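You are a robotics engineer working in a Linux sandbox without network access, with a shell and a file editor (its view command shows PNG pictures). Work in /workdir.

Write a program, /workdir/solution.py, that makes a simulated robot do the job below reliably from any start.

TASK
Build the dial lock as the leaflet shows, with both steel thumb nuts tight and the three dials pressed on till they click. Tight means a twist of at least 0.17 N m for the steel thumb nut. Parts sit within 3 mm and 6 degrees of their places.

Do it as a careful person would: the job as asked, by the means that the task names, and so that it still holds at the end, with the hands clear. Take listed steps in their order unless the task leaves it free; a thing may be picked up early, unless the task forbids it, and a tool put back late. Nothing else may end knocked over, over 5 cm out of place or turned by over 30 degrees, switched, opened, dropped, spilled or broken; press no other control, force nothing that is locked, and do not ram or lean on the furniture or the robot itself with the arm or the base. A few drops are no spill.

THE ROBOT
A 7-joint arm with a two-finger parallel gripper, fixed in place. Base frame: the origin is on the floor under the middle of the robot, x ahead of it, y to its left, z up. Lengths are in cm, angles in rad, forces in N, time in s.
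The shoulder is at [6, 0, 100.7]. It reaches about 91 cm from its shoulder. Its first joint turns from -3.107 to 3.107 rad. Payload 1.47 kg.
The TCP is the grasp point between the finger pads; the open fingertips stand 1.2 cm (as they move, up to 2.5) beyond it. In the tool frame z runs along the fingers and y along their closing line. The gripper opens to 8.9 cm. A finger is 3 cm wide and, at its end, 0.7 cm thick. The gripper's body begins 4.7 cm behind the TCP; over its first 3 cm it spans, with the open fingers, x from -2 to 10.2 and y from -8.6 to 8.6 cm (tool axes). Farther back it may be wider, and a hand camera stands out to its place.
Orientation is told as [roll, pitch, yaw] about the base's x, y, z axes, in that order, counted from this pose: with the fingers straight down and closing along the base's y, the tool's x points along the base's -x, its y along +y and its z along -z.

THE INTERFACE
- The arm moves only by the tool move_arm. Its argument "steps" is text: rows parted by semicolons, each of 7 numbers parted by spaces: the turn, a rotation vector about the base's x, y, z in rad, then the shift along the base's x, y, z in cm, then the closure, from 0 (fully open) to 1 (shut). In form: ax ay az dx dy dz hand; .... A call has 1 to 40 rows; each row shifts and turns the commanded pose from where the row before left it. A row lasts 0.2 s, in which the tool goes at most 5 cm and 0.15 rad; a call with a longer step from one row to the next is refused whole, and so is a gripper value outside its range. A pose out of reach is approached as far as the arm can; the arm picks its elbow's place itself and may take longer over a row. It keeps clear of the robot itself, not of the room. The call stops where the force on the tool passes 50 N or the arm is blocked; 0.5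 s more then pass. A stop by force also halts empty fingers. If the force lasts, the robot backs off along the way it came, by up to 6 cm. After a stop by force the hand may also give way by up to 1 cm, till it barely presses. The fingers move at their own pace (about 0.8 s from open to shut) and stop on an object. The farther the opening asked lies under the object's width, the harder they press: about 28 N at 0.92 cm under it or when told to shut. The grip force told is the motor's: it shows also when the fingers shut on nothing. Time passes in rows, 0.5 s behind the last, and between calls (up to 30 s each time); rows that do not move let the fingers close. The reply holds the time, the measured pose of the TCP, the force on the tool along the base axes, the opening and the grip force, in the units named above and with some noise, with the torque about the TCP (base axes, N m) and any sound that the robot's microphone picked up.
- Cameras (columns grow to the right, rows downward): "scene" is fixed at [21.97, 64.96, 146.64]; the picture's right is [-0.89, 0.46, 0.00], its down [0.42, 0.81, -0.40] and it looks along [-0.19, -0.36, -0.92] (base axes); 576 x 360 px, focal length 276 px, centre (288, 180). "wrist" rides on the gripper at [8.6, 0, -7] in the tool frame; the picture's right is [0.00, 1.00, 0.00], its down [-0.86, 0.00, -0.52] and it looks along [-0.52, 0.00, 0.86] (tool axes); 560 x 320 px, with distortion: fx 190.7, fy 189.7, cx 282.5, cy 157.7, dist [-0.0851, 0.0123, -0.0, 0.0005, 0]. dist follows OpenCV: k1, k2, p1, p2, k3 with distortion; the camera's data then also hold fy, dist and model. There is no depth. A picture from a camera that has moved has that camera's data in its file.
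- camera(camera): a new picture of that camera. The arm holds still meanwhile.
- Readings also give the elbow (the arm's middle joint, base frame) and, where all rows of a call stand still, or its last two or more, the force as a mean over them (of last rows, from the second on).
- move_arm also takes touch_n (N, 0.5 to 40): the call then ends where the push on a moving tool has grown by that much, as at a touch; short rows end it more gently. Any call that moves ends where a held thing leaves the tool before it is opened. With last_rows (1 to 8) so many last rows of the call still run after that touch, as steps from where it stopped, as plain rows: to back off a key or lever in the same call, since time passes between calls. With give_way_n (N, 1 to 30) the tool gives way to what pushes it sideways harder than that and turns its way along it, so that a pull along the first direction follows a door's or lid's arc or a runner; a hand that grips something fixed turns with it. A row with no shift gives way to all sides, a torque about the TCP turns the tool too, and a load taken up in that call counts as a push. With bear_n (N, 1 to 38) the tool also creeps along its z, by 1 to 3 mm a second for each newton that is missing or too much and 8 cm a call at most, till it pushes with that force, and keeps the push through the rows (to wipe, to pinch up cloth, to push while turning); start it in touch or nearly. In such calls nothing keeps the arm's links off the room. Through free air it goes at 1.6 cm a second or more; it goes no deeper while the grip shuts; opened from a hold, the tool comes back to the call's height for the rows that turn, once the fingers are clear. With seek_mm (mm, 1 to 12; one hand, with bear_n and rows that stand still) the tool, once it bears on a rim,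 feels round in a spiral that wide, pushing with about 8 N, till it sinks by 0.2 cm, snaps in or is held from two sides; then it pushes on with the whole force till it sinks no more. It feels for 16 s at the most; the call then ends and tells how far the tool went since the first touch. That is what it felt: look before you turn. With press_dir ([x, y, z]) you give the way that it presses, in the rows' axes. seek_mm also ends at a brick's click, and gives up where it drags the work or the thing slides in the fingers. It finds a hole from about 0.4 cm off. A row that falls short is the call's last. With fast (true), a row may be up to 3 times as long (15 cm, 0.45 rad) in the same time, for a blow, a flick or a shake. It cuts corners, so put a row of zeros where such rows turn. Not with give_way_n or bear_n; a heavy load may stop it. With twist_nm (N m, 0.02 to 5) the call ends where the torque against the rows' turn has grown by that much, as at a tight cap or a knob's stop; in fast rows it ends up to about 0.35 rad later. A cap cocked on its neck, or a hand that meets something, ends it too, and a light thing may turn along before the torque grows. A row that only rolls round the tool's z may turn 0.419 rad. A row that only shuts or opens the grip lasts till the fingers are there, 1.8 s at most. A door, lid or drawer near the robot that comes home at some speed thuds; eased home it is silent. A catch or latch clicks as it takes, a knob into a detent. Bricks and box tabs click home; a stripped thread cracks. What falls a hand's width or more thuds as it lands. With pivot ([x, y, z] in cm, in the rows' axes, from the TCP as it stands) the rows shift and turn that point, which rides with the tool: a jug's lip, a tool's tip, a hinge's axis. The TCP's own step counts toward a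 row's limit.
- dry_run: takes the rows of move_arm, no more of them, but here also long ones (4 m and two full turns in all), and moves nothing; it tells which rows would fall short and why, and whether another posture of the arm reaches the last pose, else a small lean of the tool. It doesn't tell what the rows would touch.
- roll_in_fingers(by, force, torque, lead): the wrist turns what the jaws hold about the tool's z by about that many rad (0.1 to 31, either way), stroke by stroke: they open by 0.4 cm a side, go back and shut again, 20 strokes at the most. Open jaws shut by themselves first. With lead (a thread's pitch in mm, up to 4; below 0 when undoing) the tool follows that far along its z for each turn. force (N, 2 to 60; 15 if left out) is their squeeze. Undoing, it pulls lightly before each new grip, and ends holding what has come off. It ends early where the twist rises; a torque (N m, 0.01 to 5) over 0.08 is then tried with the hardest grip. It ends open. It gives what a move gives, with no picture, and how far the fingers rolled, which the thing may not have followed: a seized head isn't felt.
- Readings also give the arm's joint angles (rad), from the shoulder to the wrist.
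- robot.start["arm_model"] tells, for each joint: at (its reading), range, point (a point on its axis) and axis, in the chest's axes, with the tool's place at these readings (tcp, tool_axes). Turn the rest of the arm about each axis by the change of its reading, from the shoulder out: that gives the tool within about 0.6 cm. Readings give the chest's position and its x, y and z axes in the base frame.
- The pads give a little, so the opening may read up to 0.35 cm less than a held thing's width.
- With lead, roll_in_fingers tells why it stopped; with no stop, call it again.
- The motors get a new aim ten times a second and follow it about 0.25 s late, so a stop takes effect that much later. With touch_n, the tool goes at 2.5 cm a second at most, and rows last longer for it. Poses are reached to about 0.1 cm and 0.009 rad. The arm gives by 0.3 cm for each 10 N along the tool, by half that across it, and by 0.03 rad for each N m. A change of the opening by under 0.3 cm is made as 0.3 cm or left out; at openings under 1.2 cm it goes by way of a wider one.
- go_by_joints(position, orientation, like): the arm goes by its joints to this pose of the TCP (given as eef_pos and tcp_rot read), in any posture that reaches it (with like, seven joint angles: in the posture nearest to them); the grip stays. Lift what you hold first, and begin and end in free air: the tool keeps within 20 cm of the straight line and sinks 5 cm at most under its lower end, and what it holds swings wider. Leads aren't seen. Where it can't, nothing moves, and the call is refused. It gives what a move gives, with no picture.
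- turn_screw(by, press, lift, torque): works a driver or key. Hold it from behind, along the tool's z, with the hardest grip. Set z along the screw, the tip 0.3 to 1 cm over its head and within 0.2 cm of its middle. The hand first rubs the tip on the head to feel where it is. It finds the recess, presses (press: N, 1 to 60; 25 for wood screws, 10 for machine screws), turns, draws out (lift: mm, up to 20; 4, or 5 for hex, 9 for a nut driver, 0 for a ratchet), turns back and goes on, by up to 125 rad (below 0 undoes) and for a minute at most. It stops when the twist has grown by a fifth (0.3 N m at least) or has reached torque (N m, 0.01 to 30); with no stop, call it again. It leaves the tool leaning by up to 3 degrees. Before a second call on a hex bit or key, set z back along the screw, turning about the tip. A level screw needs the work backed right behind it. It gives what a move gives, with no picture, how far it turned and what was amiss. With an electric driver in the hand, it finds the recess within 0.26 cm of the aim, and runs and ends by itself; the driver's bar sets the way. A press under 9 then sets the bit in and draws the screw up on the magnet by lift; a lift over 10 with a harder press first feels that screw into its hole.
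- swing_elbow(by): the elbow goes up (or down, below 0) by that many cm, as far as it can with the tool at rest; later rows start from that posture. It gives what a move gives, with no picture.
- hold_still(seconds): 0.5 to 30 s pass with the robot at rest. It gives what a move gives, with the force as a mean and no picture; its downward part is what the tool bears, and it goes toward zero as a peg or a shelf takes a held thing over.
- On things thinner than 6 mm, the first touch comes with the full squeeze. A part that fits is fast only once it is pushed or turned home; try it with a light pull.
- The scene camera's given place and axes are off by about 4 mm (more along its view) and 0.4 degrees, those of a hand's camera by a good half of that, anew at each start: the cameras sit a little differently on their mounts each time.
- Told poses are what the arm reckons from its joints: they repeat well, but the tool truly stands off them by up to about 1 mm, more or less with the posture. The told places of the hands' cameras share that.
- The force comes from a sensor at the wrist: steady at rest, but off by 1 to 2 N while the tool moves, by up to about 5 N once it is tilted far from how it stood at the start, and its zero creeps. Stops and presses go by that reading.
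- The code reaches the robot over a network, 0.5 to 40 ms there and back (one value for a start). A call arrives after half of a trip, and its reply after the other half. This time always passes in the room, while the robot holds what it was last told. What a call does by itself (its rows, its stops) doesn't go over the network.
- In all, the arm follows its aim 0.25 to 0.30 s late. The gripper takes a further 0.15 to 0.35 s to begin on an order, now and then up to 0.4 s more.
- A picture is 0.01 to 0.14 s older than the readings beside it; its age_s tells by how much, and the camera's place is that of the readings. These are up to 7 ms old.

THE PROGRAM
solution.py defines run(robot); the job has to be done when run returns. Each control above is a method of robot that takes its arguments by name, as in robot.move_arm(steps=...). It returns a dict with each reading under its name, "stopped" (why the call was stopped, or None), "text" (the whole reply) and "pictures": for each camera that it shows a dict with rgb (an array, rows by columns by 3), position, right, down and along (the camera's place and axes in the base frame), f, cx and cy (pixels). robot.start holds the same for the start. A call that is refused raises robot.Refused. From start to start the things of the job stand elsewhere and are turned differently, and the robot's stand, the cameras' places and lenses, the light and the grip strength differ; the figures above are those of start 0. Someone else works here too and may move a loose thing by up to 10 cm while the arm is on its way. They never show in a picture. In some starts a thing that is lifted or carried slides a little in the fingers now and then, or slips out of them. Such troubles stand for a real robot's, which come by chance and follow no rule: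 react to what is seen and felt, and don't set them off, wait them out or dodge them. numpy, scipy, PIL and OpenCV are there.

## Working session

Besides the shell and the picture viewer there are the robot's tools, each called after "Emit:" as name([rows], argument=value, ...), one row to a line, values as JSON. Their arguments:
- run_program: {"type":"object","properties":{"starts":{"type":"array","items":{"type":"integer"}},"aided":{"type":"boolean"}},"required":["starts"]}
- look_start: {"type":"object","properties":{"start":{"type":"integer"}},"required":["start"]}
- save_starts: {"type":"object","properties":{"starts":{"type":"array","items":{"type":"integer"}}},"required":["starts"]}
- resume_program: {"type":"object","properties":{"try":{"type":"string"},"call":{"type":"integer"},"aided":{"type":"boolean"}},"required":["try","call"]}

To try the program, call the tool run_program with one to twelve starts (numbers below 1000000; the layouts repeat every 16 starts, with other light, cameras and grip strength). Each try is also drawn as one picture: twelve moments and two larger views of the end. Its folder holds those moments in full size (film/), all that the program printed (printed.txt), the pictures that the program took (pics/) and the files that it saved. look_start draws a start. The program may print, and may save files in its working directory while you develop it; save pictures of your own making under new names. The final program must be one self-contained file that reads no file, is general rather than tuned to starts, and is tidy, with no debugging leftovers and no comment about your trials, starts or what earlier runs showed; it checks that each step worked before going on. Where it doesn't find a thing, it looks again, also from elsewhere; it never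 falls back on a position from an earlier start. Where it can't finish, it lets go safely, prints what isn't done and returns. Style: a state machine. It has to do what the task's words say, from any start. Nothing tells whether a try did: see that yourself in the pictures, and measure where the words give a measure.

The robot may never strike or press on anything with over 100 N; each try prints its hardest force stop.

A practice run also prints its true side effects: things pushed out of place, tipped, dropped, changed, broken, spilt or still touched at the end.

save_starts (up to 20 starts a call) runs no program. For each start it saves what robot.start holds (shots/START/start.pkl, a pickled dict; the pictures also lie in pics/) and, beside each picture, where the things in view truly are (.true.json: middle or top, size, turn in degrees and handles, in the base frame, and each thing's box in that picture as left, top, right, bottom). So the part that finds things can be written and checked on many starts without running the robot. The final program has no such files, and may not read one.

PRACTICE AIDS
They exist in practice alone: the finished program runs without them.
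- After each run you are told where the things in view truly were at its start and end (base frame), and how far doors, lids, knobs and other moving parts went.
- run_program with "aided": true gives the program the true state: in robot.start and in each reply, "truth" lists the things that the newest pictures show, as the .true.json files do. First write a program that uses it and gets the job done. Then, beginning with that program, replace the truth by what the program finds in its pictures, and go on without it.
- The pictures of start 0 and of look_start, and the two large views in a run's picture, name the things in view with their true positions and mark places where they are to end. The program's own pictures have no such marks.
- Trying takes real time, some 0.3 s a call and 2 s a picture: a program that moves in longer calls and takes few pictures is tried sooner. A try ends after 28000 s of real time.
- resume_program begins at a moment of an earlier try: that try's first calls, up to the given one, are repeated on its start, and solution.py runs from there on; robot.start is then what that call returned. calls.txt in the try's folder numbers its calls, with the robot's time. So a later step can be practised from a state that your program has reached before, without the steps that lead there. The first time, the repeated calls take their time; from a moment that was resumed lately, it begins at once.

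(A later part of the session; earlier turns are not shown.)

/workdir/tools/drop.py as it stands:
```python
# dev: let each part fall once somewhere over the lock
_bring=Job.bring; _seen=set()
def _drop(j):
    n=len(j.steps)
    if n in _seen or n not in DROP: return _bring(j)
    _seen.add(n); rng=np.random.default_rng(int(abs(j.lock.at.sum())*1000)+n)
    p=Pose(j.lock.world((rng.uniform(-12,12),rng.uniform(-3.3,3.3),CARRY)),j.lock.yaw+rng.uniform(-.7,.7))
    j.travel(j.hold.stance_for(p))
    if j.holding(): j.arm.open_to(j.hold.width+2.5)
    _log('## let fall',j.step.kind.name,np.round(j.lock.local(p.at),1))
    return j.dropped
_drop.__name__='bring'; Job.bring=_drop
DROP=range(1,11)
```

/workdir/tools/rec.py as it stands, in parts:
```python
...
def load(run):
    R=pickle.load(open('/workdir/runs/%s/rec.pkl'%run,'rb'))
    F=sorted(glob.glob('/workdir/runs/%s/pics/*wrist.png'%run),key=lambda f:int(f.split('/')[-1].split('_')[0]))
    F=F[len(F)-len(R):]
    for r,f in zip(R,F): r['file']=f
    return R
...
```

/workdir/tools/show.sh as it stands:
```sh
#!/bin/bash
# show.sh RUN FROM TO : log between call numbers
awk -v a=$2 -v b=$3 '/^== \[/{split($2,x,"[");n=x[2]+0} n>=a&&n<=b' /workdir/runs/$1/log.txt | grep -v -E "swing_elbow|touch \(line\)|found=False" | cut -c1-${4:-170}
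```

Emit:
run_program(starts=[21,24,27,30], aided=true)

```text
start 21: the program ran to its end; ended at 886 s after 525 calls; force stops 0; side effects: none; picture: runs/032_start21/film.png
truly, at the start (base frame, cm): red code wheel middle [36.6, 34.4, 75.3], turned -156.0 degrees; white code wheel middle [34.0, 60.6, 75.3], turned 126.0 degrees; blue code wheel middle [26.2, 69.4, 75.3], turned -18.0 degrees; locking bar middle [46.1, 49.1, 75.6], turned 137.0 degrees; black lock cover middle [19.3, 43.7, 75.7], turned -35.0 degrees; number dial middle [46.7, 18.3, 74.8], turned -180.0 degrees; number dial middle [36.7, 22.3, 74.8], turned 119.0 degrees; number dial middle [43.4, 30.5, 74.8], turned -40.0 degrees; steel thumb nut middle [65.9, 37.1, 74.7], turned 137.0 degrees; steel thumb nut middle [64.7, 27.6, 74.7], turned 172.0 degrees; cover rest middle [19.3, 43.7, 74.7], turned -35.0 degrees
truly, at the end (base frame, cm): red code wheel middle [38.7, 47.2, 77.5], turned -47.0 degrees; white code wheel middle [42.5, 43.3, 77.5], turned -47.0 degrees; blue code wheel middle [46.4, 39.4, 77.5], turned -46.0 degrees; locking bar middle [40.8, 41.6, 77.8], turned -45.0 degrees; black lock cover middle [40.5, 34.5, 75.3], turned -45.0 degrees; number dial middle [46.7, 18.3, 74.8], turned -180.0 degrees; number dial middle [36.7, 22.3, 74.8], turned 119.0 degrees; number dial middle [39.7, 28.0, 74.8], turned -49.0 degrees; steel thumb nut middle [65.9, 37.1, 74.7], turned 137.0 degrees; steel thumb nut middle [64.7, 27.6, 74.7], turned 172.0 degrees; cover rest middle [19.3, 43.7, 74.7], turned -35.0 degrees
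Stopped: the cover could not be put in place
Not done: the cover at X = +0.0 cm
Not done: the steel thumb nut at X = -10.4 cm
Not done: the steel thumb nut at X = +10.4 cm
Not done: the dial at X = -5.5 cm
Not done: the dial at X = +0.0 cm
Not done: the dial at X = +5.5 cm

start 24: the program ran to its end; ended at 576 s after 358 calls; force stops 0; side effects: none; picture: runs/032_start24/film.png
truly, at the start (base frame, cm): red code wheel middle [26.8, 65.8, 75.3], turned -157.0 degrees; white code wheel middle [41.3, 31.4, 75.3], turned -32.0 degrees; blue code wheel middle [15.2, 64.4, 75.3], turned 49.0 degrees; locking bar middle [55.8, 13.8, 75.6], turned 56.0 degrees; black lock cover middle [23.0, 38.6, 75.7], turned -43.0 degrees; number dial middle [39.0, 56.0, 74.8], turned 111.0 degrees; number dial middle [52.6, 24.7, 74.8], turned 27.0 degrees; number dial middle [61.0, 32.0, 74.8], turned 90.0 degrees; steel thumb nut middle [58.5, 42.5, 74.7], turned 109.0 degrees; steel thumb nut middle [64.2, 36.5, 74.7], turned 20.0 degrees; cover rest middle [23.0, 38.6, 74.7], turned -43.0 degrees; leaflet middle [67.5, 55.1, 87.3], turned -46.0 degrees
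truly, at the end (base frame, cm): red code wheel middle [38.6, 47.2, 77.5], turned -68.0 degrees; white code wheel middle [42.6, 43.3, 77.5], turned -8.0 degrees; blue code wheel middle [34.9, 24.8, 75.3], turned -7.0 degrees; locking bar middle [55.8, 13.8, 75.6], turned 56.0 degrees; black lock cover middle [23.0, 38.6, 75.7], turned -43.0 degrees; number dial middle [39.0, 56.0, 74.8], turned 111.0 degrees; number dial middle [42.9, 23.2, 74.8], turned 27.0 degrees; number dial middle [61.0, 32.0, 74.8], turned 90.0 degrees; steel thumb nut middle [58.5, 42.5, 74.7], turned 109.0 degrees; steel thumb nut middle [64.2, 36.5, 74.7], turned 20.0 degrees; cover rest middle [23.0, 38.6, 74.7], turned -43.0 degrees
Stopped: the blue code wheel could not be put in place
Not done: the blue code wheel at X = +5.5 cm
Not done: the locking bar at X = +0.0 cm
Not done: the cover at X = +0.0 cm
Not done: the steel thumb nut at X = -10.4 cm
Not done: the steel thumb nut at X = +10.4 cm
Not done: the dial at X = -5.5 cm
Not done: the dial at X = +0.0 cm
Not done: the dial at X = +5.5 cm

start 27: the program ran to its end; ended at 908 s after 547 calls; force stops 1, the hardest at 50 N; side effects: none; picture: runs/032_start27/film.png
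truly, at the start (base frame, cm): red code wheel middle [24.1, 61.5, 75.3], turned -27.0 degrees; white code wheel middle [54.7, 45.1, 75.3], turned 106.0 degrees; blue code wheel middle [41.7, 27.4, 75.3], turned -60.0 degrees; locking bar middle [57.5, 7.1, 75.6], turned 95.0 degrees; black lock cover middle [29.2, 39.9, 75.7], turned -54.0 degrees; number dial middle [71.8, 16.1, 74.8], turned -160.0 degrees; number dial middle [39.3, 17.7, 74.8], turned -13.0 degrees; number dial middle [58.6, 34.9, 74.8], turned -34.0 degrees; steel thumb nut middle [52.6, 21.2, 74.7], turned 97.0 degrees; steel thumb nut middle [69.9, 23.0, 74.7], turned 114.0 degrees
truly, at the end (base frame, cm): red code wheel middle [45.7, 40.1, 77.5], turned -45.0 degrees; white code wheel middle [49.7, 36.3, 77.5], turned -25.0 degrees; blue code wheel middle [53.5, 32.3, 77.5], turned -44.0 degrees; locking bar middle [47.7, 34.6, 77.8], turned -45.0 degrees; black lock cover middle [37.8, 35.0, 75.2], turned -51.0 degrees; number dial middle [71.8, 16.1, 74.8], turned -160.0 degrees; number dial middle [39.3, 17.7, 74.8], turned -13.0 degrees; number dial middle [58.6, 34.9, 74.8], turned -34.0 degrees; steel thumb nut middle [52.6, 21.2, 74.7], turned 97.0 degrees; steel thumb nut middle [69.9, 23.0, 74.7], turned 114.0 degrees; cover rest middle [28.5, 39.4, 74.7], turned -58.0 degrees
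Stopped: the cover could not be put in place
Not done: the cover at X = +0.0 cm
Not done: the steel thumb nut at X = -10.4 cm
Not done: the steel thumb nut at X = +10.4 cm
Not done: the dial at X = -5.5 cm
Not done: the dial at X = +0.0 cm
Not done: the dial at X = +5.5 cm

start 30: the program ran to its end; ended at 1139 s after 661 calls; force stops 2, the hardest at 57 N; side effects: none; picture: runs/032_start30/film.png
truly, at the start (base frame, cm): red code wheel middle [43.2, -1.2, 75.3], turned 64.0 degrees; white code wheel middle [57.1, 21.1, 75.3], turned 74.0 degrees; blue code wheel middle [57.3, -0.2, 75.3], turned 11.0 degrees; locking bar middle [32.2, -22.7, 75.6], turned 32.0 degrees; black lock cover middle [40.9, 20.3, 75.7], turned -90.0 degrees; number dial middle [44.8, -21.6, 74.8], turned -49.0 degrees; number dial middle [32.9, 6.4, 74.8], turned -46.0 degrees; number dial middle [52.3, -21.5, 74.8], turned -150.0 degrees; steel thumb nut middle [41.4, -7.4, 74.7], turned 38.0 degrees; steel thumb nut middle [57.4, -7.8, 74.7], turned 170.0 degrees; leaflet middle [77.0, -4.5, 87.3], turned -74.0 degrees; cover rest middle [40.9, 20.3, 74.7], turned -90.0 degrees
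truly, at the end (base frame, cm): red code wheel middle [50.7, 6.0, 77.5], turned -83.0 degrees; white code wheel middle [50.7, 0.5, 77.5], turned -107.0 degrees; blue code wheel middle [50.7, -5.0, 77.5], turned -88.0 degrees; locking bar middle [48.2, 0.5, 77.8], turned -90.0 degrees; black lock cover middle [56.4, 0.9, 75.4], turned -91.0 degrees; number dial middle [44.8, -21.6, 74.8], turned -49.0 degrees; number dial middle [32.9, 6.4, 74.8], turned -46.0 degrees; number dial middle [52.3, -21.5, 74.8], turned -150.0 degrees; steel thumb nut middle [41.4, -7.4, 74.7], turned 38.0 degrees; steel thumb nut middle [60.4, -7.8, 74.7], turned 171.0 degrees; cover rest middle [40.9, 20.3, 74.7], turned -90.0 degrees; leaflet middle [78.1, -5.9, 87.3], turned -76.0 degrees
Stopped: the cover could not be put in place
Not done: the cover at X = +0.0 cm
Not done: the steel thumb nut at X = -10.4 cm
Not done: the steel thumb nut at X = +10.4 cm
Not done: the dial at X = -5.5 cm
Not done: the dial at X = +0.0 cm
Not done: the dial at X = +5.5 cm
```

```bash
cd /workdir; for s in 21 24 27 30; do echo "--- $s"; grep -E "^## |^   stray|grabbed|turn_wheel|limit at|left the tool|placed" runs/032_start$s/log.txt | sed 's/ *TRUE .* d=/ d=/; s/  */ /g' | cut -c1-130 | head -42; done
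```

```text
--- 21
## let fall red code wheel [-11.2 2.3 7.8]
 stray None TRUE []
 placed share=0.840 off=[0.013 0.015 0. ] d=[0.1 0.03 3.43] yaw -47.0 tilt 0
## let fall white code wheel [ 5.3 -1.4 7.8]
 stray ([5.1, -1.7, 4.6], 144) TRUE [([5.4, -1.1, 4.1], 5, 68)]
 grabbed width=3.360 over=0.026 at=[ 5.07 -1.696 6.226] heading=7.754 
 placed share=0.840 off=[-0.012 0.036 0. ] d=[0.12 0.03 3.43] yaw -46.0 tilt 0
## let fall blue code wheel [3.5 1.3 7.8]
 stray ([3.5, 1.4, 4.6], -172) TRUE [([3.8, 1.2, 4.0], -36, 29)]
 grabbed width=1.600 over=0.646 at=[3.463 1.62 6.846] heading=2.757 
 placed share=0.800 off=[0.01 0.05 0. ] d=[ 0.06 -0.03 3.43] yaw -47.0 tilt 0
## let fall locking bar [ 1.6 -2.7 7.8]
 stray ([3.9, -7.4, 1.1], -161) TRUE [([3.8, -8.9, 0.6], 18, 90)]
 placed share=0.812 off=[-0.066 0.143 0. ] d=[0.05 0.29 3.73] yaw -45.0 tilt 0
## let fall cover [ 5.6 -2.6 7.8]
 stray ([4.4, -3.4, 2.9], 172) TRUE [([5.4, -4.0, 3.0], -9, 34)]
 grabbed width=1.410 over=0.616 at=[ 7.616 -3.236 6.816] heading=2.994 
 stray ([4.1, -3.4, 2.9], 172) TRUE [([5.4, -3.9, 3.0], -9, 34)]
 grabbed width=2.160 over=0.756 at=[ 2.885 -2.397 6.956] heading=3.001 
 stray ([4.1, -3.3, 2.9], 172) TRUE [([5.4, -3.9, 3.1], -9, 35)]
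 grabbed width=0.000 over=1.646 at=[ 4.081 -3.28 7.846] heading=3.005 
 stray ([4.1, -3.3, 2.9], 172) TRUE [([5.4, -3.9, 3.1], -9, 35)]
 grabbed width=0.000 over=1.636 at=[ 5.722 -3.463 7.836] heading=3.005 
 stray ([4.1, -3.2, 2.9], 172) TRUE [([5.4, -3.9, 3.1], -9, 35)]
 grabbed width=0.000 over=0.466 at=[ 7.058 -3.682 6.666] heading=3.004 
 stray ([4.4, -3.4, 2.9], 171) TRUE [([5.5, -4.1, 3.0], -9, 33)]
 grabbed width=2.350 over=1.076 at=[ 1.57 -2.1 7.276] heading=2.991 
 stray ([4.4, -3.3, 2.9], 171) TRUE [([5.5, -4.1, 3.0], -9, 33)]
 grabbed width=1.510 over=1.176 at=[ 3.253 -2.312 7.376] heading=2.992 
 stray ([4.5, -6.3, 1.1], 180) TRUE [([4.9, -7.0, 1.2], 0, 21)]
 grabbed width=0.000 over=0.036 at=[ 4.535 -6.236 6.236] heading=3.138 
 stray ([4.4, -6.2, 1.1], 180) TRUE [([4.9, -7.0, 1.2], 0, 21)]
 grabbed width=0.000 over=0.086 at=[ 2.923 -6.166 6.286] heading=3.134 
 stray ([4.6, -6.4, 1.1], -180) TRUE [([4.9, -7.0, 1.2], 0, 21)]
 grabbed width=0.000 over=0.056 at=[ 3.093 -6.406 6.256] heading=-3.140 
 stray ([4.6, -6.4, 1.1], -180) TRUE [([4.9, -7.0, 1.2], 0, 21)]
 grabbed width=0.000 over=0.076 at=[ 6.105 -6.362 6.276] heading=0.003 
 stray ([4.6, -6.4, 1.1], -180) TRUE [([4.9, -7.0, 1.2], 0, 21)]
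--- 24
## let fall red code wheel [-8.9 -0. 7.8]
 stray ([-6.9, 1.3, 4.6], -169) TRUE [([-7.5, 1.3, 3.5], -89, 180)]
 grabbed width=3.250 over=0.041 at=[-7.415 1.597 6.241] heading=2.802 
 #120 move_arm {} [11.91, 53.92, 79.27] F [-0.3, 0.5, 2.6] w 0.0 | stopped in row 9: the held thing left the tool
 placed share=0.820 off=[-0.016 0.054 0. ] d=[0.01 0.08 3.45] yaw -47.0 tilt 0
## let fall white code wheel [10.8 -0.4 7.8]
 stray None TRUE []
 placed share=0.880 off=[0.013 0.011 0. ] d=[0.03 0.07 3.45] yaw -45.0 tilt 0
## let fall blue code wheel [-3.7 -0.4 7.8]
 stray ([-2.3, -0.2, 4.6], 169) TRUE [([-2.0, -0.5, 3.7], 83, 103)]
 grabbed width=2.610 over=0.791 at=[-3.033 0.148 6.991] heading=2.948 
 stray ([-2.7, -0.7, 4.6], 153) TRUE [([-2.9, -1.1, 4.0], -38, 87)]
 grabbed width=2.670 over=-0.029 at=[-2.694 -0.631 6.171] heading=3.188 
--- 27
## let fall red code wheel [6.3 2.8 7.8]
 stray ([6.2, 2.7, 4.6], -157) TRUE [([6.1, 2.7, 4.7], -28, 0)]
 grabbed width=3.270 over=0.011 at=[6.163 2.726 6.211] heading=1.454 
 placed share=0.840 off=[-0.047 0.021 0. ] d=[-0.03 -0.1 3.44] yaw -45.0 tilt 0
## let fall white code wheel [9.2 0.1 7.8]
 stray ([4.4, -0.7, 4.6], 118) TRUE [([5.2, -0.6, 3.5], 123, 127)]
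 #133 move_arm {} [51.58, 31.9, 80.87] F [1.4, 0.4, 1.6] w 1.85 | stopped in row 1: the force on the tool passed its limit at 50 N
 grabbed width=1.850 over=0.611 at=[ 4.43 -1.043 6.811] heading=7.564 
 stray ([4.9, -1.2, 4.6], 167) TRUE [([5.2, -1.2, 3.8], 78, 94)]
 grabbed width=2.600 over=-0.159 at=[ 4.713 -1.806 6.041] heading=7.634 
 placed share=0.840 off=[ 0.01 -0.015 0. ] d=[-0.01 -0.1 3.44] yaw -44.0 tilt 0
## let fall blue code wheel [ 4.9 -1.8 7.8]
 stray ([4.3, 0.2, 4.6], 84) TRUE [([4.4, 0.3, 3.6], 21, 101)]
 grabbed width=2.670 over=-0.049 at=[ 3.165 -0.3 6.151] heading=6.700 
 placed share=0.780 off=[-0.017 0.035 0. ] d=[ 0.01 -0.1 3.44] yaw -44.0 tilt 0
## let fall locking bar [-11.5 -2.5 7.8]
 stray ([-8.3, -7.8, 1.1], 176) TRUE [([-8.6, -7.8, 1.5], -5, 0)]
 placed share=0.825 off=[0.005 0.003 0. ] d=[-0.01 0.08 3.74] yaw -45.0 tilt 0
## let fall cover [-2.1 0.2 7.8]
 stray ([-2.3, 0.2, 4.6], -142) TRUE [([-4.4, -1.5, 5.1], 39, 29)]
 grabbed width=6.350 over=0.081 at=[-2.202 0.074 6.281] heading=0.656 
 stray ([-2.5, -0.8, 4.6], -147) TRUE [([-4.9, -2.3, 4.8], 37, 27)]
 stray ([-2.7, -0.8, 4.6], -145) TRUE [([-4.9, -2.3, 4.8], 37, 27)]
 grabbed width=6.350 over=0.211 at=[-1.424 0.088 6.411] heading=0.604 
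 stray ([-8.2, -7.5, 1.1], 176) TRUE [([-7.5, -8.6, 1.1], -6, 163)]
 grabbed width=0.000 over=0.081 at=[-6.706 -7.627 4.581] heading=3.064 
 stray ([-8.2, -7.5, 1.1], 175) TRUE [([-7.5, -8.6, 1.1], -6, 163)]
 grabbed width=0.000 over=0.031 at=[-5.235 -7.754 4.531] heading=3.059 
 stray ([-8.2, -7.5, 1.1], 175) TRUE [([-7.5, -8.6, 1.1], -6, 163)]
 grabbed width=0.000 over=-0.039 at=[-8.283 -7.592 6.161] heading=3.058 
 stray ([-8.3, -7.6, 1.1], 175) TRUE [([-7.5, -8.6, 1.1], -6, 163)]
 grabbed width=0.000 over=-0.059 at=[-9.852 -7.394 6.141] heading=3.059 
 stray ([-8.2, -7.5, 1.1], 175) TRUE [([-7.5, -8.6, 1.1], -6, 163)]
 grabbed width=0.000 over=-0.029 at=[-11.203 -7.274 6.171] heading=3.059 
 stray ([-8.2, -7.5, 1.1], 175) TRUE [([-7.5, -8.6, 1.1], -6, 163)]
 grabbed width=0.000 over=0.031 at=[-6.748 -7.655 4.531] heading=3.059 
 stray ([-8.2, -7.5, 1.1], 175) TRUE [([-7.5, -8.6, 1.1], -6, 163)]
 grabbed width=0.000 over=0.101 at=[-5.228 -7.804 4.601] heading=3.057 
 stray ([-8.2, -7.5, 1.1], 175) TRUE [([-7.5, -8.6, 1.1], -6, 163)]
 grabbed width=0.000 over=0.021 at=[-8.184 -7.507 6.221] heading=3.058 
 stray ([-8.2, -7.5, 1.1], 175) TRUE [([-7.5, -8.6, 1.1], -6, 163)]
--- 30
## let fall red code wheel [-5.8 -1.7 7.8]
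 stray ([-6.1, -0.1, 4.6], -178) TRUE [([-6.5, 0.1, 3.5], 24, 115)]
 grabbed width=3.280 over=0.151 at=[-6.284 -1.364 6.351] heading=1.600 
 placed share=0.880 off=[0.011 0.069 0. ] d=[-0.04 -0.05 3.46] yaw -91.0 tilt 0
## let fall white code wheel [8.3 0.7 7.8]
 stray ([7.3, 0.8, 4.6], 90) TRUE [([7.2, 0.7, 3.7], 244, 101)]
 grabbed width=3.400 over=0.011 at=[7.898 0.87 6.211] heading=6.541 
 placed share=0.880 off=[-0.015 0.053 0. ] d=[-0.04 -0.06 3.46] yaw -91.0 tilt 0
## let fall blue code wheel [-3.1 -0.9 7.8]
 stray ([-3.1, 0.8, 4.6], -164) TRUE [([-3.2, 0.8, 3.7], 6, 104)]
 grabbed width=2.920 over=0.181 at=[-2.302 0.772 6.381] heading=3.158 
 stray ([-2.9, 0.6, 4.6], -167) TRUE [([-2.9, 0.6, 3.8], -9, 102)]
 grabbed width=1.280 over=0.501 at=[-3.042 0.753 6.701] heading=2.843 
 stray ([-2.6, 0.7, 4.6], -171) TRUE [([-2.4, 1.0, 3.6], -51, 113)]
 grabbed width=2.730 over=0.161 at=[-2.482 0.892 6.361] heading=2.778 
 placed share=0.820 off=[ 0.017 -0.046 0. ] d=[-0.04 -0.07 3.46] yaw -88.0 tilt 0
## let fall locking bar [ 1.9 -2.2 7.8]
 stray ([2.2, -1.6, 4.6], 179) TRUE [([2.0, -0.8, 3.3], -1, 90)]
 grabbed width=0.000 over=0.261 at=[ 2.136 -1.593 6.461] heading=6.266 
 stray ([2.3, -1.5, 4.6], -179) TRUE [([2.0, -0.7, 3.3], 1, 90)]
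 grabbed width=0.480 over=1.211 at=[3.848 0.455 7.411] heading=0.022 
 stray ([2.4, -1.5, 4.6], -179) TRUE [([2.0, -0.7, 3.3], 1, 90)]
 #373 move_arm {} [50.54, -0.34, 81.58] F [2.4, -0.1, 2.5] w 0.63 | stopped in row 1: the force on the tool passed its limit at 56
 grabbed width=0.630 over=1.341 at=[0.798 0.478 7.541] heading=0.021 
 stray ([2.4, -1.5, 4.6], -179) TRUE [([2.0, -0.7, 3.3], 1, 90)]
 grabbed width=0.610 over=1.221 at=[5.348 0.513 7.421] heading=0.022 
 stray ([2.4, -1.5, 4.6], -179) TRUE [([2.0, -0.7, 3.3], 1, 90)]
 #397 move_arm {} [50.4, 1.13, 81.54] F [0.2, 0.4, 0.6] w 0.88 | stopped in row 1: the force on the tool passed its limit at 57 N 
 grabbed width=0.880 over=1.301 at=[-0.672 0.34 7.501] heading=-3.120 
 stray ([2.3, -1.6, 4.6], -178) TRUE [([2.0, -0.7, 3.3], 1, 90)]
 grabbed width=0.840 over=0.101 at=[ 2.306 -1.633 6.301] heading=0.026 
 placed share=0.750 off=[0.001 0.138 0. ] d=[-0.04 0.17 3.76] yaw -90.0 tilt 0
## let fall cover [-0.3 1.1 7.8]
 stray ([-0.2, 6.1, 1.1], -179) TRUE [([-0.4, 6.3, 1.4], -1, 22)]
 grabbed width=0.000 over=0.051 at=[-0.206 6.109 6.251] heading=-3.131 
 stray ([-0.1, 6.1, 1.1], -180) TRUE [([-0.4, 6.3, 1.4], -1, 22)]
 grabbed width=0.000 over=0.011 at=[-1.626 6.121 6.211] heading=-3.137 
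 stray ([-0.1, 6.1, 1.1], -180) TRUE [([-0.4, 6.3, 1.4], -1, 22)]
 grabbed width=0.000 over=0.011 at=[-3.096 6.033 6.211] heading=-3.138 
 stray ([-0.2, 6.1, 1.1], -180) TRUE [([-0.4, 6.3, 1.4], -1, 22)]
 grabbed width=0.000 over=0.011 at=[2.854 6.076 6.211] heading=0.007 
 stray ([-0.2, 6.1, 1.1], -179) TRUE [([-0.4, 6.3, 1.4], -1, 22)]
```

```bash
cd /workdir && awk '/let fall blue/{f=1} f' runs/032_start24/log.txt | grep -v -E "swing_elbow|plan best" | sed 's/  */ /g' | cut -c1-170 | sed -n 12,48p; tools/show.sh 030_start20 159 175 | head
```

```text
 stray ([-2.7, -0.7, 4.6], 153) TRUE [([-2.9, -1.1, 4.0], -38, 87)]
== [222 t372] salvage blue code wheel 8
 grabbed width=2.670 over=-0.029 at=[-2.694 -0.631 6.171] heading=3.188 
== [231 t390] bring_nearer blue code wheel 8
 spot pose=Pose([37.72 28.37 74. ],41.8) swing=1.571 
== [231 t390] set_down blue code wheel 8
 #235 move_arm {'touch_n': 3.0} [37.76, 28.36, 77.77] F [-0.3, 0.6, 1.2] w 2.64 | stopped in row 24: touch (line)
== [236 t403] find_part blue code wheel 8
 lying hits=((0.770,blue code wheel,Pose([38.22 28.52 74.05],41.3))) 
== [240 t406] pick blue code wheel 8
 held hold=Hold([ 0.04 -0. 3.51] turn 90 tilt 0.00 w 3.39) TRUE blue code wheel d=[ 0.83 -0.02 2.36] yaw -87.0 tilt 115
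== [250 t419] bring_nearer blue code wheel 8
 spot pose=Pose([35.6 21.29 74. ],-31.3) swing=0.400 
== [250 t419] set_down blue code wheel 8
 #255 move_arm {'touch_n': 3.0} [35.62, 21.36, 77.56] F [-0.4, 0.8, 1.6] w 3.39 | stopped in row 20: touch (line)
== [256 t432] stand_up blue code wheel 8
 #261 move_arm {'touch_n': 4.0} [36.21, 22.16, 76.74] F [-0.2, 0.7, 1.8] w 4.55 | stopped in row 16: touch (line)
 gripped width=3.360 high=1.665 
 #267 move_arm {'touch_n': 3.0} [35.11, 20.43, 76.52] F [-1.5, 0.4, 2.4] w 3.36 | stopped in row 22: touch (line)
 tipped width=3.360 high=1.251 
== [268 t456] find_part blue code wheel 8
 measure kind=blue code wheel pose=Pose([35.75 21.08 74.05],0.0) share=0.960 TRUE blue code wheel d=[0.05 0.02 1.25] yaw 78.0 tilt 0
== [274 t462] pick blue code wheel 8
 #277 move_arm {} [33.16, 19.39, 84.4] F [-0.2, 0.5, 1.1] w 2.67 | out of reach, approached as far as the arm can: row 5 (row 5: joint 6, 7 at its end (1 is at the should
 #279 move_arm {} [33.05, 19.34, 84.51] F [-0.3, 0.8, 1.1] w 2.67 | out of reach, approached as far as the arm can: row 2 (row 2: joint 6, 7 at its end (1 is at the shoul
== [280 t470] pick blue code wheel 8
 #281 move_arm {} [33.03, 19.45, 84.5] F [-0.3, 1.0, 1.3] w 2.67 | out of reach, approached as far as the arm can: row 2 (row 2: joint 6, 7 at its end (1 is at the should
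 #283 move_arm {} [32.94, 19.45, 84.5] F [-0.3, 0.7, 1.3] w 2.67 | out of reach, approached as far as the arm can: row 2 (row 2: joint 6, 7 at its end (1 is at the should
== [284 t474] pick blue code wheel 8
 #285 move_arm {} [32.92, 19.54, 84.49] F [-0.3, 0.3, 1.2] w 2.67 | out of reach, approached as far as the arm can: row 2 (row 2: joint 6, 7 at its end (1 is at the shoul
 #287 move_arm {} [32.91, 19.53, 84.5] F [-0.3, 0.2, 1.2] w 2.67 | out of reach, approached as far as the arm can: row 2 (row 2: joint 6, 7 at its end (1 is at the should
== [288 t479] pick blue code wheel 8
 #289 move_arm {} [33.05, 19.81, 84.51] F [-0.5, 0.4, 1.2] w 2.67 | out of reach, approached as far as the arm can: row 2 (row 2: joint 6, 7 at its end (1 is at the shoul
 #291 move_arm {} [33.26, 19.95, 84.5] F [-0.3, 0.5, 1.3] w 2.67 | out of reach, approached as far as the arm can: row 2 (row 2: joint 6, 7 at its end (1 is at the should
== [292 t483] pick blue code wheel 8
 hover moved=[0.114 0.026 0. ] share=0.551 turn=0.000 
 held hold=Hold([-0.03 -0. 3.53] turn 7 tilt 0.00 w 1.57) TRUE blue code wheel d=[-0.01 0.05 2.28] yaw 78.0 tilt 0
== [159 t263] dropped cover 6
   dropped 
== [162 t268] find_part cover 6
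== [166 t274] find_part cover 6
   measure kind=cover pose=Pose([30.22 45.25 75.39],136.3) share=0.887  TRUE black lock cover d=[0.12 0.04 0.31] yaw -44.0 tilt 0
   way shown=(0.000,0.715) 
== [168 t278] pick cover 6
   plan best=(-0.234,Hold([0.   0.   1.23] turn 180 tilt 0.00 w 0.00),0.600,True) 
   hover moved=[ 0.    -0.035  0.   ] share=0.921 turn=-0.001 
   held hold=Hold([-0.05 -0.    1.27] turn 180 tilt 0.00 w 5.76)  TRUE black lock cover d=[-0.   -0.03  0.96] yaw -44.0 tilt 0
```

```bash
cd /workdir && awk '$1>=272 && $1<=312' runs/032_start24/joints.txt | cut -c1-150 | sed -n '1,9p;17,34p'; awk '/^== \[274/{f=1} f' runs/032_start24/log.txt | grep -E "plan best|^==|out of" | cut -c1-110 | sed -n '1,3p;20,40p'; python3 - <<'E'
import pickle
s=pickle.load(open('/workdir/shots/14/start.pkl','rb'))
for j in s['arm_model']['joints']: print(j['range'])
E
grep -c "move_arm.*out of reach" runs/03[01]*/log.txt | tr '\n' ' '
```

```text
272 move_ find_part 8 t461.2 r 30.25 z 83.85 az 0.616 [ 1.7  -0.22 -0.9   2.57  2.63 -0.46 -2.54] [ 10.  -3. 130.]
273 swing find_part 8 t462.1 r 30.24 z 83.86 az 0.616 [ 1.7  -0.22 -0.9   2.57  2.63 -0.46 -2.54] [ 10.  -3. 130.]
275 move_ pick 8 t464.9 r 32.35 z 84.46 az 0.614 [ 2.36 -0.86 -1.41  2.43  2.13 -0.95 -2.92] [ 25. -12. 120.]
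276 swing pick 8 t465.9 r 32.32 z 84.45 az 0.614 [ 2.34 -0.72 -1.45  2.41  2.26 -0.84 -3.05] [ 23. -10. 123.]
277 move_ pick 8 t467.4 r 33.37 z 84.40 az 0.620 [ 2.6  -1.62 -1.29  2.38  1.74 -1.65 -3.06] [ 34. -11. 101.]
278 swing pick 8 t468.3 r 33.37 z 84.42 az 0.620 [ 2.6  -1.61 -1.29  2.38  1.74 -1.65 -3.06] [ 34. -11. 101.]
279 move_ pick 8 t469.2 r 33.25 z 84.51 az 0.621 [ 2.6  -1.61 -1.28  2.38  1.74 -1.65 -3.06] [ 34. -11. 101.]
280 swing pick 8 t470.1 r 33.25 z 84.50 az 0.621 [ 2.6  -1.61 -1.28  2.38  1.74 -1.65 -3.06] [ 34. -11. 101.]
281 move_ pick 8 t471.7 r 33.30 z 84.50 az 0.624 [ 2.6  -1.61 -1.28  2.38  1.74 -1.65 -3.07] [ 34. -11. 101.]
289 move_ pick 8 t480.2 r 33.53 z 84.51 az 0.632 [ 2.63 -1.59 -1.3   2.37  1.74 -1.66 -3.06] [ 34. -10. 102.]
290 swing pick 8 t481.1 r 33.51 z 84.52 az 0.632 [ 2.63 -1.59 -1.3   2.37  1.74 -1.66 -3.06] [ 34. -10. 102.]
291 move_ pick 8 t482.0 r 33.78 z 84.50 az 0.632 [ 2.65 -1.58 -1.31  2.35  1.74 -1.66 -3.06] [ 34.  -9. 102.]
292 swing pick 8 t482.9 r 33.79 z 84.50 az 0.632 [ 2.65 -1.58 -1.3   2.35  1.74 -1.66 -3.06] [ 34.  -9. 102.]
293 move_ pick 8 t485.3 r 36.50 z 81.28 az 0.618 [ 2.73 -1.26 -1.56  2.2   1.83 -1.4  -2.87] [ 34.  -6. 110.]
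294 swing pick 8 t486.4 r 36.49 z 81.29 az 0.618 [ 2.78 -0.88 -1.75  2.16  2.1  -1.08 -3.04] [ 30.  -4. 119.]
295 move_ pick 8 t487.6 r 36.51 z 81.33 az 0.618 [ 2.76 -0.94 -1.72  2.17  2.06 -1.13 -3.  ] [ 30.  -4. 117.]
296 swing pick 8 t488.5 r 36.52 z 81.33 az 0.617 [ 2.78 -0.86 -1.77  2.15  2.13 -1.06 -3.06] [ 29.  -3. 119.]
297 move_ pick 8 t489.6 r 36.50 z 81.36 az 0.618 [ 2.77 -0.9  -1.74  2.16  2.08 -1.1  -3.03] [ 30.  -4. 118.]
298 swing pick 8 t490.5 r 36.47 z 81.31 az 0.617 [ 2.78 -0.86 -1.77  2.16  2.13 -1.06 -3.06] [ 29.  -3. 119.]
299 move_ pick 8 t491.7 r 36.45 z 81.36 az 0.616 [ 2.76 -0.94 -1.71  2.17  2.06 -1.13 -3.01] [ 30.  -4. 117.]
300 swing pick 8 t492.6 r 36.44 z 81.35 az 0.618 [ 2.78 -0.86 -1.77  2.16  2.12 -1.07 -3.06] [ 29.  -3. 119.]
301 move_ pick 8 t493.8 r 36.45 z 81.35 az 0.618 [ 2.77 -0.91 -1.73  2.16  2.08 -1.1  -3.02] [ 30.  -4. 118.]
302 swing pick 8 t494.7 r 36.45 z 81.34 az 0.618 [ 2.78 -0.87 -1.76  2.16  2.12 -1.07 -3.05] [ 29.  -3. 119.]
303 move_ pick 8 t495.8 r 36.49 z 81.34 az 0.617 [ 2.76 -0.95 -1.71  2.17  2.05 -1.13 -3.  ] [ 30.  -4. 117.]
304 swing pick 8 t496.7 r 36.48 z 81.34 az 0.617 [ 2.78 -0.87 -1.76  2.16  2.12 -1.07 -3.05] [ 29.  -3. 119.]
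306 move_ pick 8 t499.4 r 36.48 z 77.58 az 0.617 [ 2.78 -1.06 -1.75  2.2   1.91 -1.14 -2.91] [ 32.  -4. 114.]
307 move_ pick 8 t500.5 r 36.48 z 77.58 az 0.617 [ 2.78 -1.06 -1.75  2.2   1.91 -1.14 -2.91] [ 32.  -4. 114.]
== [274 t462] pick blue code wheel 8
   plan best=(-0.368,Hold([0.   0.   3.55] turn 88 tilt 0.00 w 0.00),0.600,True) 
     #276 swing_elbow {'by': 15.0} [32.42, 18.62, 84.45] F [-0.3, 0.5, 1.2] w 2.67 | out of reach, approached 
== [288 t479] pick blue code wheel 8
   plan best=(-0.316,Hold([0.   0.   3.55] turn 28 tilt 0.00 w 0.00),0.600,True) 
     #289 move_arm {} [33.05, 19.81, 84.51] F [-0.5, 0.4, 1.2] w 2.67 | out of reach, approached as far as the
     #290 swing_elbow {'by': 15.0} [33.03, 19.81, 84.52] F [-0.4, 0.3, 1.0] w 2.67 | out of reach, approached 
     #291 move_arm {} [33.26, 19.95, 84.5] F [-0.3, 0.5, 1.3] w 2.67 | out of reach, approached as far as the 
     #292 swing_elbow {'by': 15.0} [33.26, 19.96, 84.5] F [-0.6, 0.4, 1.5] w 2.67 | out of reach, approached a
== [292 t483] pick blue code wheel 8
   plan best=(-0.299,Hold([0.   0.   3.55] turn 7 tilt 0.00 w 0.00),0.600,True) 
     #294 swing_elbow {'by': 15.0} [35.75, 21.13, 81.29] F [-0.7, 0.5, 1.2] w 2.67 | out of reach, approached 
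     #296 swing_elbow {'by': 15.0} [35.78, 21.14, 81.33] F [0.0, 0.3, 1.4] w 2.67 | out of reach, approached a
     #298 swing_elbow {'by': 15.0} [35.75, 21.1, 81.31] F [-0.3, 0.4, 1.3] w 2.67 | out of reach, approached a
     #300 swing_elbow {'by': 15.0} [35.71, 21.1, 81.35] F [-0.2, 0.9, 1.1] w 2.67 | out of reach, approached a
     #302 swing_elbow {'by': 15.0} [35.71, 21.11, 81.34] F [0.0, 0.4, 1.3] w 2.67 | out of reach, approached a
     #304 swing_elbow {'by': 15.0} [35.76, 21.1, 81.34] F [0.0, 0.6, 1.3] w 2.67 | out of reach, approached as
     #310 swing_elbow {'by': 15.0} [39.59, 27.45, 85.41] F [-0.4, 0.5, 1.2] w 1.57 | out of reach, approached 
     #311 move_arm {} [41.13, 29.88, 85.53] F [-0.2, 0.6, 1.0] w 1.57 | out of reach, approached as far as the
     #312 swing_elbow {'by': 15.0} [41.14, 29.85, 85.5] F [0.0, 0.4, 1.3] w 1.57 | out of reach, approached as
     #313 move_arm {} [41.1, 29.83, 85.48] F [-0.2, 0.5, 1.4] w 1.57 | out of reach, approached as far as the 
     #314 swing_elbow {'by': 15.0} [41.11, 29.83, 85.49] F [-0.2, 0.5, 1.3] w 1.57 | out of reach, approached 
== [315 t508] bring_nearer blue code wheel 8
== [315 t508] set_down blue code wheel 8
runs/030_start12/log.txt:0 runs/030_start15/log.txt:0 runs/030_start16/log.txt:1 runs/030_start17/log.txt:0 runs/030_start18/log.txt:0 runs/030_start19/log.txt:0 runs/030_start20/log.txt:0 runs/030_start9/log.txt:0 runs/031_start17/log.txt:0 runs/031_start21/log.txt:0 runs/031_start22/log.txt:1 runs/031_start23/log.txt:1 runs/031_start24/log.txt:1 runs/031_start26/log.txt:0 runs/031_start27/log.txt:0 runs/031_start29/log.txt:1 runs/031_start30/log.txt:0 runs/031_start31/log.txt:0 Traceback (most recent call last):
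  File "<stdin>", line 3, in <module>
KeyError: 'joints'
```

```bash
cd /workdir && awk '$1>=250 && $1<=272' runs/032_start24/joints.txt | cut -c1-130; python3 - <<'E'
import glob,re,numpy as np,pickle
s=pickle.load(open('/workdir/shots/14/start.pkl','rb')); m=s['arm_model']; print([ (k,type(v).__name__) for k,v in m.items()] if isinstance(m,dict) else m[0]); print(re.findall(r"'range': \[[^\]]*\]",str(m)))
for f in sorted(glob.glob('/workdir/runs/0[23]*/joints.txt')):
    J=[];S=[]
    for l in open(f):
        J.append(np.array(re.findall(r'\[([^\]]*)\]',l)[0].split(),float)); S.append(l.split()[:3])
    J=np.array(J)[2:];S=S[2:]
    if len(J)>10 and (J[:,5].min()<.15 or abs(J[:,4]).max()>1.3 or abs(J[:,2]).max()>1.0): print(f.split('/')[3],'J6min %.2f %s J5max %.2f J3max %.2f %s'%(J[:,5].min(),S[J[:,5].argmin()],abs(J[:,4]).max(),abs(J[:,2]).max(),S[abs(J[:,2]).argmax()]), 'n(J6<0)',(J[:,5]<0).sum(), 'n(J3>.6)',(abs(J[:,2])>.6).sum())
E
```

```text
251 move_ set_down 8 t421.8 r 39.13 z 85.38 az 0.669 [ 1.21 -0.1  -0.54  2.49 -0.08  0.73 -0.82] [  9.   0. 130.]
252 swing set_down 8 t422.6 r 39.15 z 85.39 az 0.669 [ 1.21 -0.1  -0.54  2.49 -0.08  0.73 -0.83] [  9.   1. 130.]
253 move_ set_down 8 t425.2 r 36.50 z 79.36 az 0.624 [ 1.21 -0.   -0.58  2.63 -0.01  0.51 -0.4 ] [ 10.   3. 130.]
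254 swing set_down 8 t426.1 r 36.49 z 79.36 az 0.624 [ 1.21 -0.   -0.58  2.63 -0.01  0.51 -0.4 ] [ 10.   3. 130.]
255 move_ set_down 8 t430.6 r 36.52 z 77.56 az 0.625 [ 1.2   0.07 -0.56  2.64  0.08  0.44 -0.46] [ 11.   5. 130.]
256 move_ set_down 8 t431.8 r 36.52 z 77.56 az 0.625 [ 1.2   0.07 -0.56  2.64  0.08  0.45 -0.46] [ 11.   5. 130.]
257 move_ stand_up 8 t434.1 r 37.38 z 78.74 az 0.634 [ 1.17  0.27 -0.48  2.28  0.01  0.96 -0.35] [ 13.  10. 128.]
258 swing stand_up 8 t435.0 r 37.38 z 78.76 az 0.634 [ 1.17  0.27 -0.48  2.28  0.01  0.96 -0.35] [ 13.  10. 128.]
259 move_ stand_up 8 t436.1 r 37.44 z 78.80 az 0.634 [ 1.17  0.27 -0.48  2.28  0.01  0.95 -0.35] [ 13.  10. 128.]
260 swing stand_up 8 t437.0 r 37.44 z 78.80 az 0.634 [ 1.17  0.27 -0.48  2.28  0.01  0.95 -0.35] [ 13.  10. 128.]
261 move_ stand_up 8 t440.8 r 37.47 z 76.74 az 0.633 [ 1.15  0.33 -0.46  2.29  0.04  0.9  -0.37] [ 14.  12. 127.]
262 move_ stand_up 8 t441.7 r 37.47 z 76.81 az 0.633 [ 1.15  0.32 -0.46  2.29  0.04  0.9  -0.37] [ 14.  12. 127.]
263 swing stand_up 8 t442.6 r 37.47 z 76.81 az 0.633 [ 1.15  0.32 -0.46  2.29  0.04  0.9  -0.37] [ 14.  12. 127.]
264 move_ stand_up 8 t444.5 r 37.46 z 76.83 az 0.633 [ 1.15  0.32 -0.46  2.29  0.04  0.9  -0.36] [ 14.  12. 127.]
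265 move_ stand_up 8 t448.9 r 35.54 z 78.86 az 0.613 [ 1.36  0.04 -1.04  2.94  2.35  0.94 -2.96] [ 11.   3. 130.]
266 swing stand_up 8 t449.8 r 35.58 z 78.89 az 0.613 [ 1.36  0.04 -1.04  2.94  2.35  0.94 -2.96] [ 11.   3. 130.]
267 move_ stand_up 8 t454.6 r 35.56 z 76.52 az 0.612 [ 1.38  0.28 -1.    2.93  2.42  1.15 -2.9 ] [ 12.  10. 128.]
268 move_ stand_up 8 t456.0 r 35.56 z 76.52 az 0.612 [ 1.38  0.28 -1.    2.93  2.42  1.15 -2.9 ] [ 12.  10. 128.]
269 move_ find_part 8 t458.9 r 30.39 z 83.80 az 0.624 [ 1.61 -0.19 -0.82  2.57  2.69 -0.44 -2.6 ] [ 10.  -2. 130.]
270 swing find_part 8 t459.8 r 30.39 z 83.81 az 0.624 [ 1.61 -0.19 -0.82  2.57  2.69 -0.44 -2.61] [ 10.  -2. 130.]
272 move_ find_part 8 t461.2 r 30.25 z 83.85 az 0.616 [ 1.7  -0.22 -0.9   2.57  2.63 -0.46 -2.54] [ 10.  -3. 130.]
[('at', 'list'), ('range', 'list'), ('point', 'list'), ('axis', 'list'), ('slides', 'list'), ('tcp', 'list'), ('tool_axes', 'list')]
["'range': [[-3.05433, 3.05433]"]
022_start10 J6min 0.32 ['54', 'find_part', '9'] J5max 1.28 J3max 2.12 ['69', 'insert', '9'] n(J6<0) 0 n(J3>.6) 32
024_start14 J6min 1.30 ['9', 'move_', 'x'] J5max 1.53 J3max 2.10 ['10', 'move_', 'x'] n(J6<0) 0 n(J3>.6) 4
026_start14 J6min -1.23 ['91', 'move_', 'pick'] J5max 1.42 J3max 1.03 ['121', 'move_', 'pick'] n(J6<0) 12 n(J3>.6) 3
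027_start14 J6min 0.42 ['7', 'move_', 'x'] J5max 1.85 J3max 0.60 ['7', 'move_', 'x'] n(J6<0) 0 n(J3>.6) 0
028_start14 J6min -1.66 ['642', 'move_', 'survey'] J5max 3.05 J3max 3.00 ['578', 'swing', 'find_part'] n(J6<0) 79 n(J3>.6) 133
029_start3 J6min -1.31 ['781', 'move_', 'pick'] J5max 2.42 J3max 2.16 ['679', 'swing', 'find_part'] n(J6<0) 20 n(J3>.6) 181
029_start5 J6min -0.04 ['799', 'move_', 'stand_up'] J5max 2.38 J3max 1.25 ['799', 'move_', 'stand_up'] n(J6<0) 1 n(J3>.6) 42
030_start15 J6min -1.16 ['355', 'move_', 'stand_up'] J5max 1.14 J3max 0.78 ['25', 'move_', 'measure_case'] n(J6<0) 9 n(J3>.6) 6
030_start16 J6min -1.07 ['387', 'move_', 'stand_up'] J5max 0.82 J3max 1.27 ['32', 'move_', 'measure_case'] n(J6<0) 6 n(J3>.6) 3
030_start17 J6min 0.04 ['88', 'move_', 'stand_up'] J5max 1.66 J3max 1.15 ['88', 'move_', 'stand_up'] n(J6<0) 0 n(J3>.6) 5
030_start18 J6min 0.22 ['448', 'move_', 'find_part'] J5max 1.74 J3max 0.87 ['30', 'move_', 'measure_case'] n(J6<0) 0 n(J3>.6) 19
030_start20 J6min -0.31 ['329', 'move_', 'set_down'] J5max 0.55 J3max 0.81 ['25', 'move_', 'measure_case'] n(J6<0) 3 n(J3>.6) 1
031_start22 J6min -1.57 ['283', 'move_', 'stand_up'] J5max 1.74 J3max 1.23 ['32', 'move_', 'measure_case'] n(J6<0) 7 n(J3>.6) 3
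031_start23 J6min -0.04 ['329', 'move_', 'set_down'] J5max 0.88 J3max 0.91 ['34', 'move_', 'measure_case'] n(J6<0) 3 n(J3>.6) 3
032_start21 J6min 0.24 ['48', 'move_', 'find_part'] J5max 1.72 J3max 1.01 ['328', 'move_', 'stand_up'] n(J6<0) 0 n(J3>.6) 4
032_start24 J6min -1.66 ['289', 'move_', 'pick'] J5max 2.89 J3max 2.16 ['325', 'swing', 'find_part'] n(J6<0) 78 n(J3>.6) 84
032_start27 J6min -1.42 ['273', 'move_', 'stand_up'] J5max 1.76 J3max 2.67 ['191', 'swing', 'pick'] n(J6<0) 3 n(J3>.6) 45
032_start30 J6min 0.18 ['175', 'move_', 'find_part'] J5max 1.09 J3max 1.06 ['288', 'move_', 'stand_up'] n(J6<0) 0 n(J3>.6) 5
```

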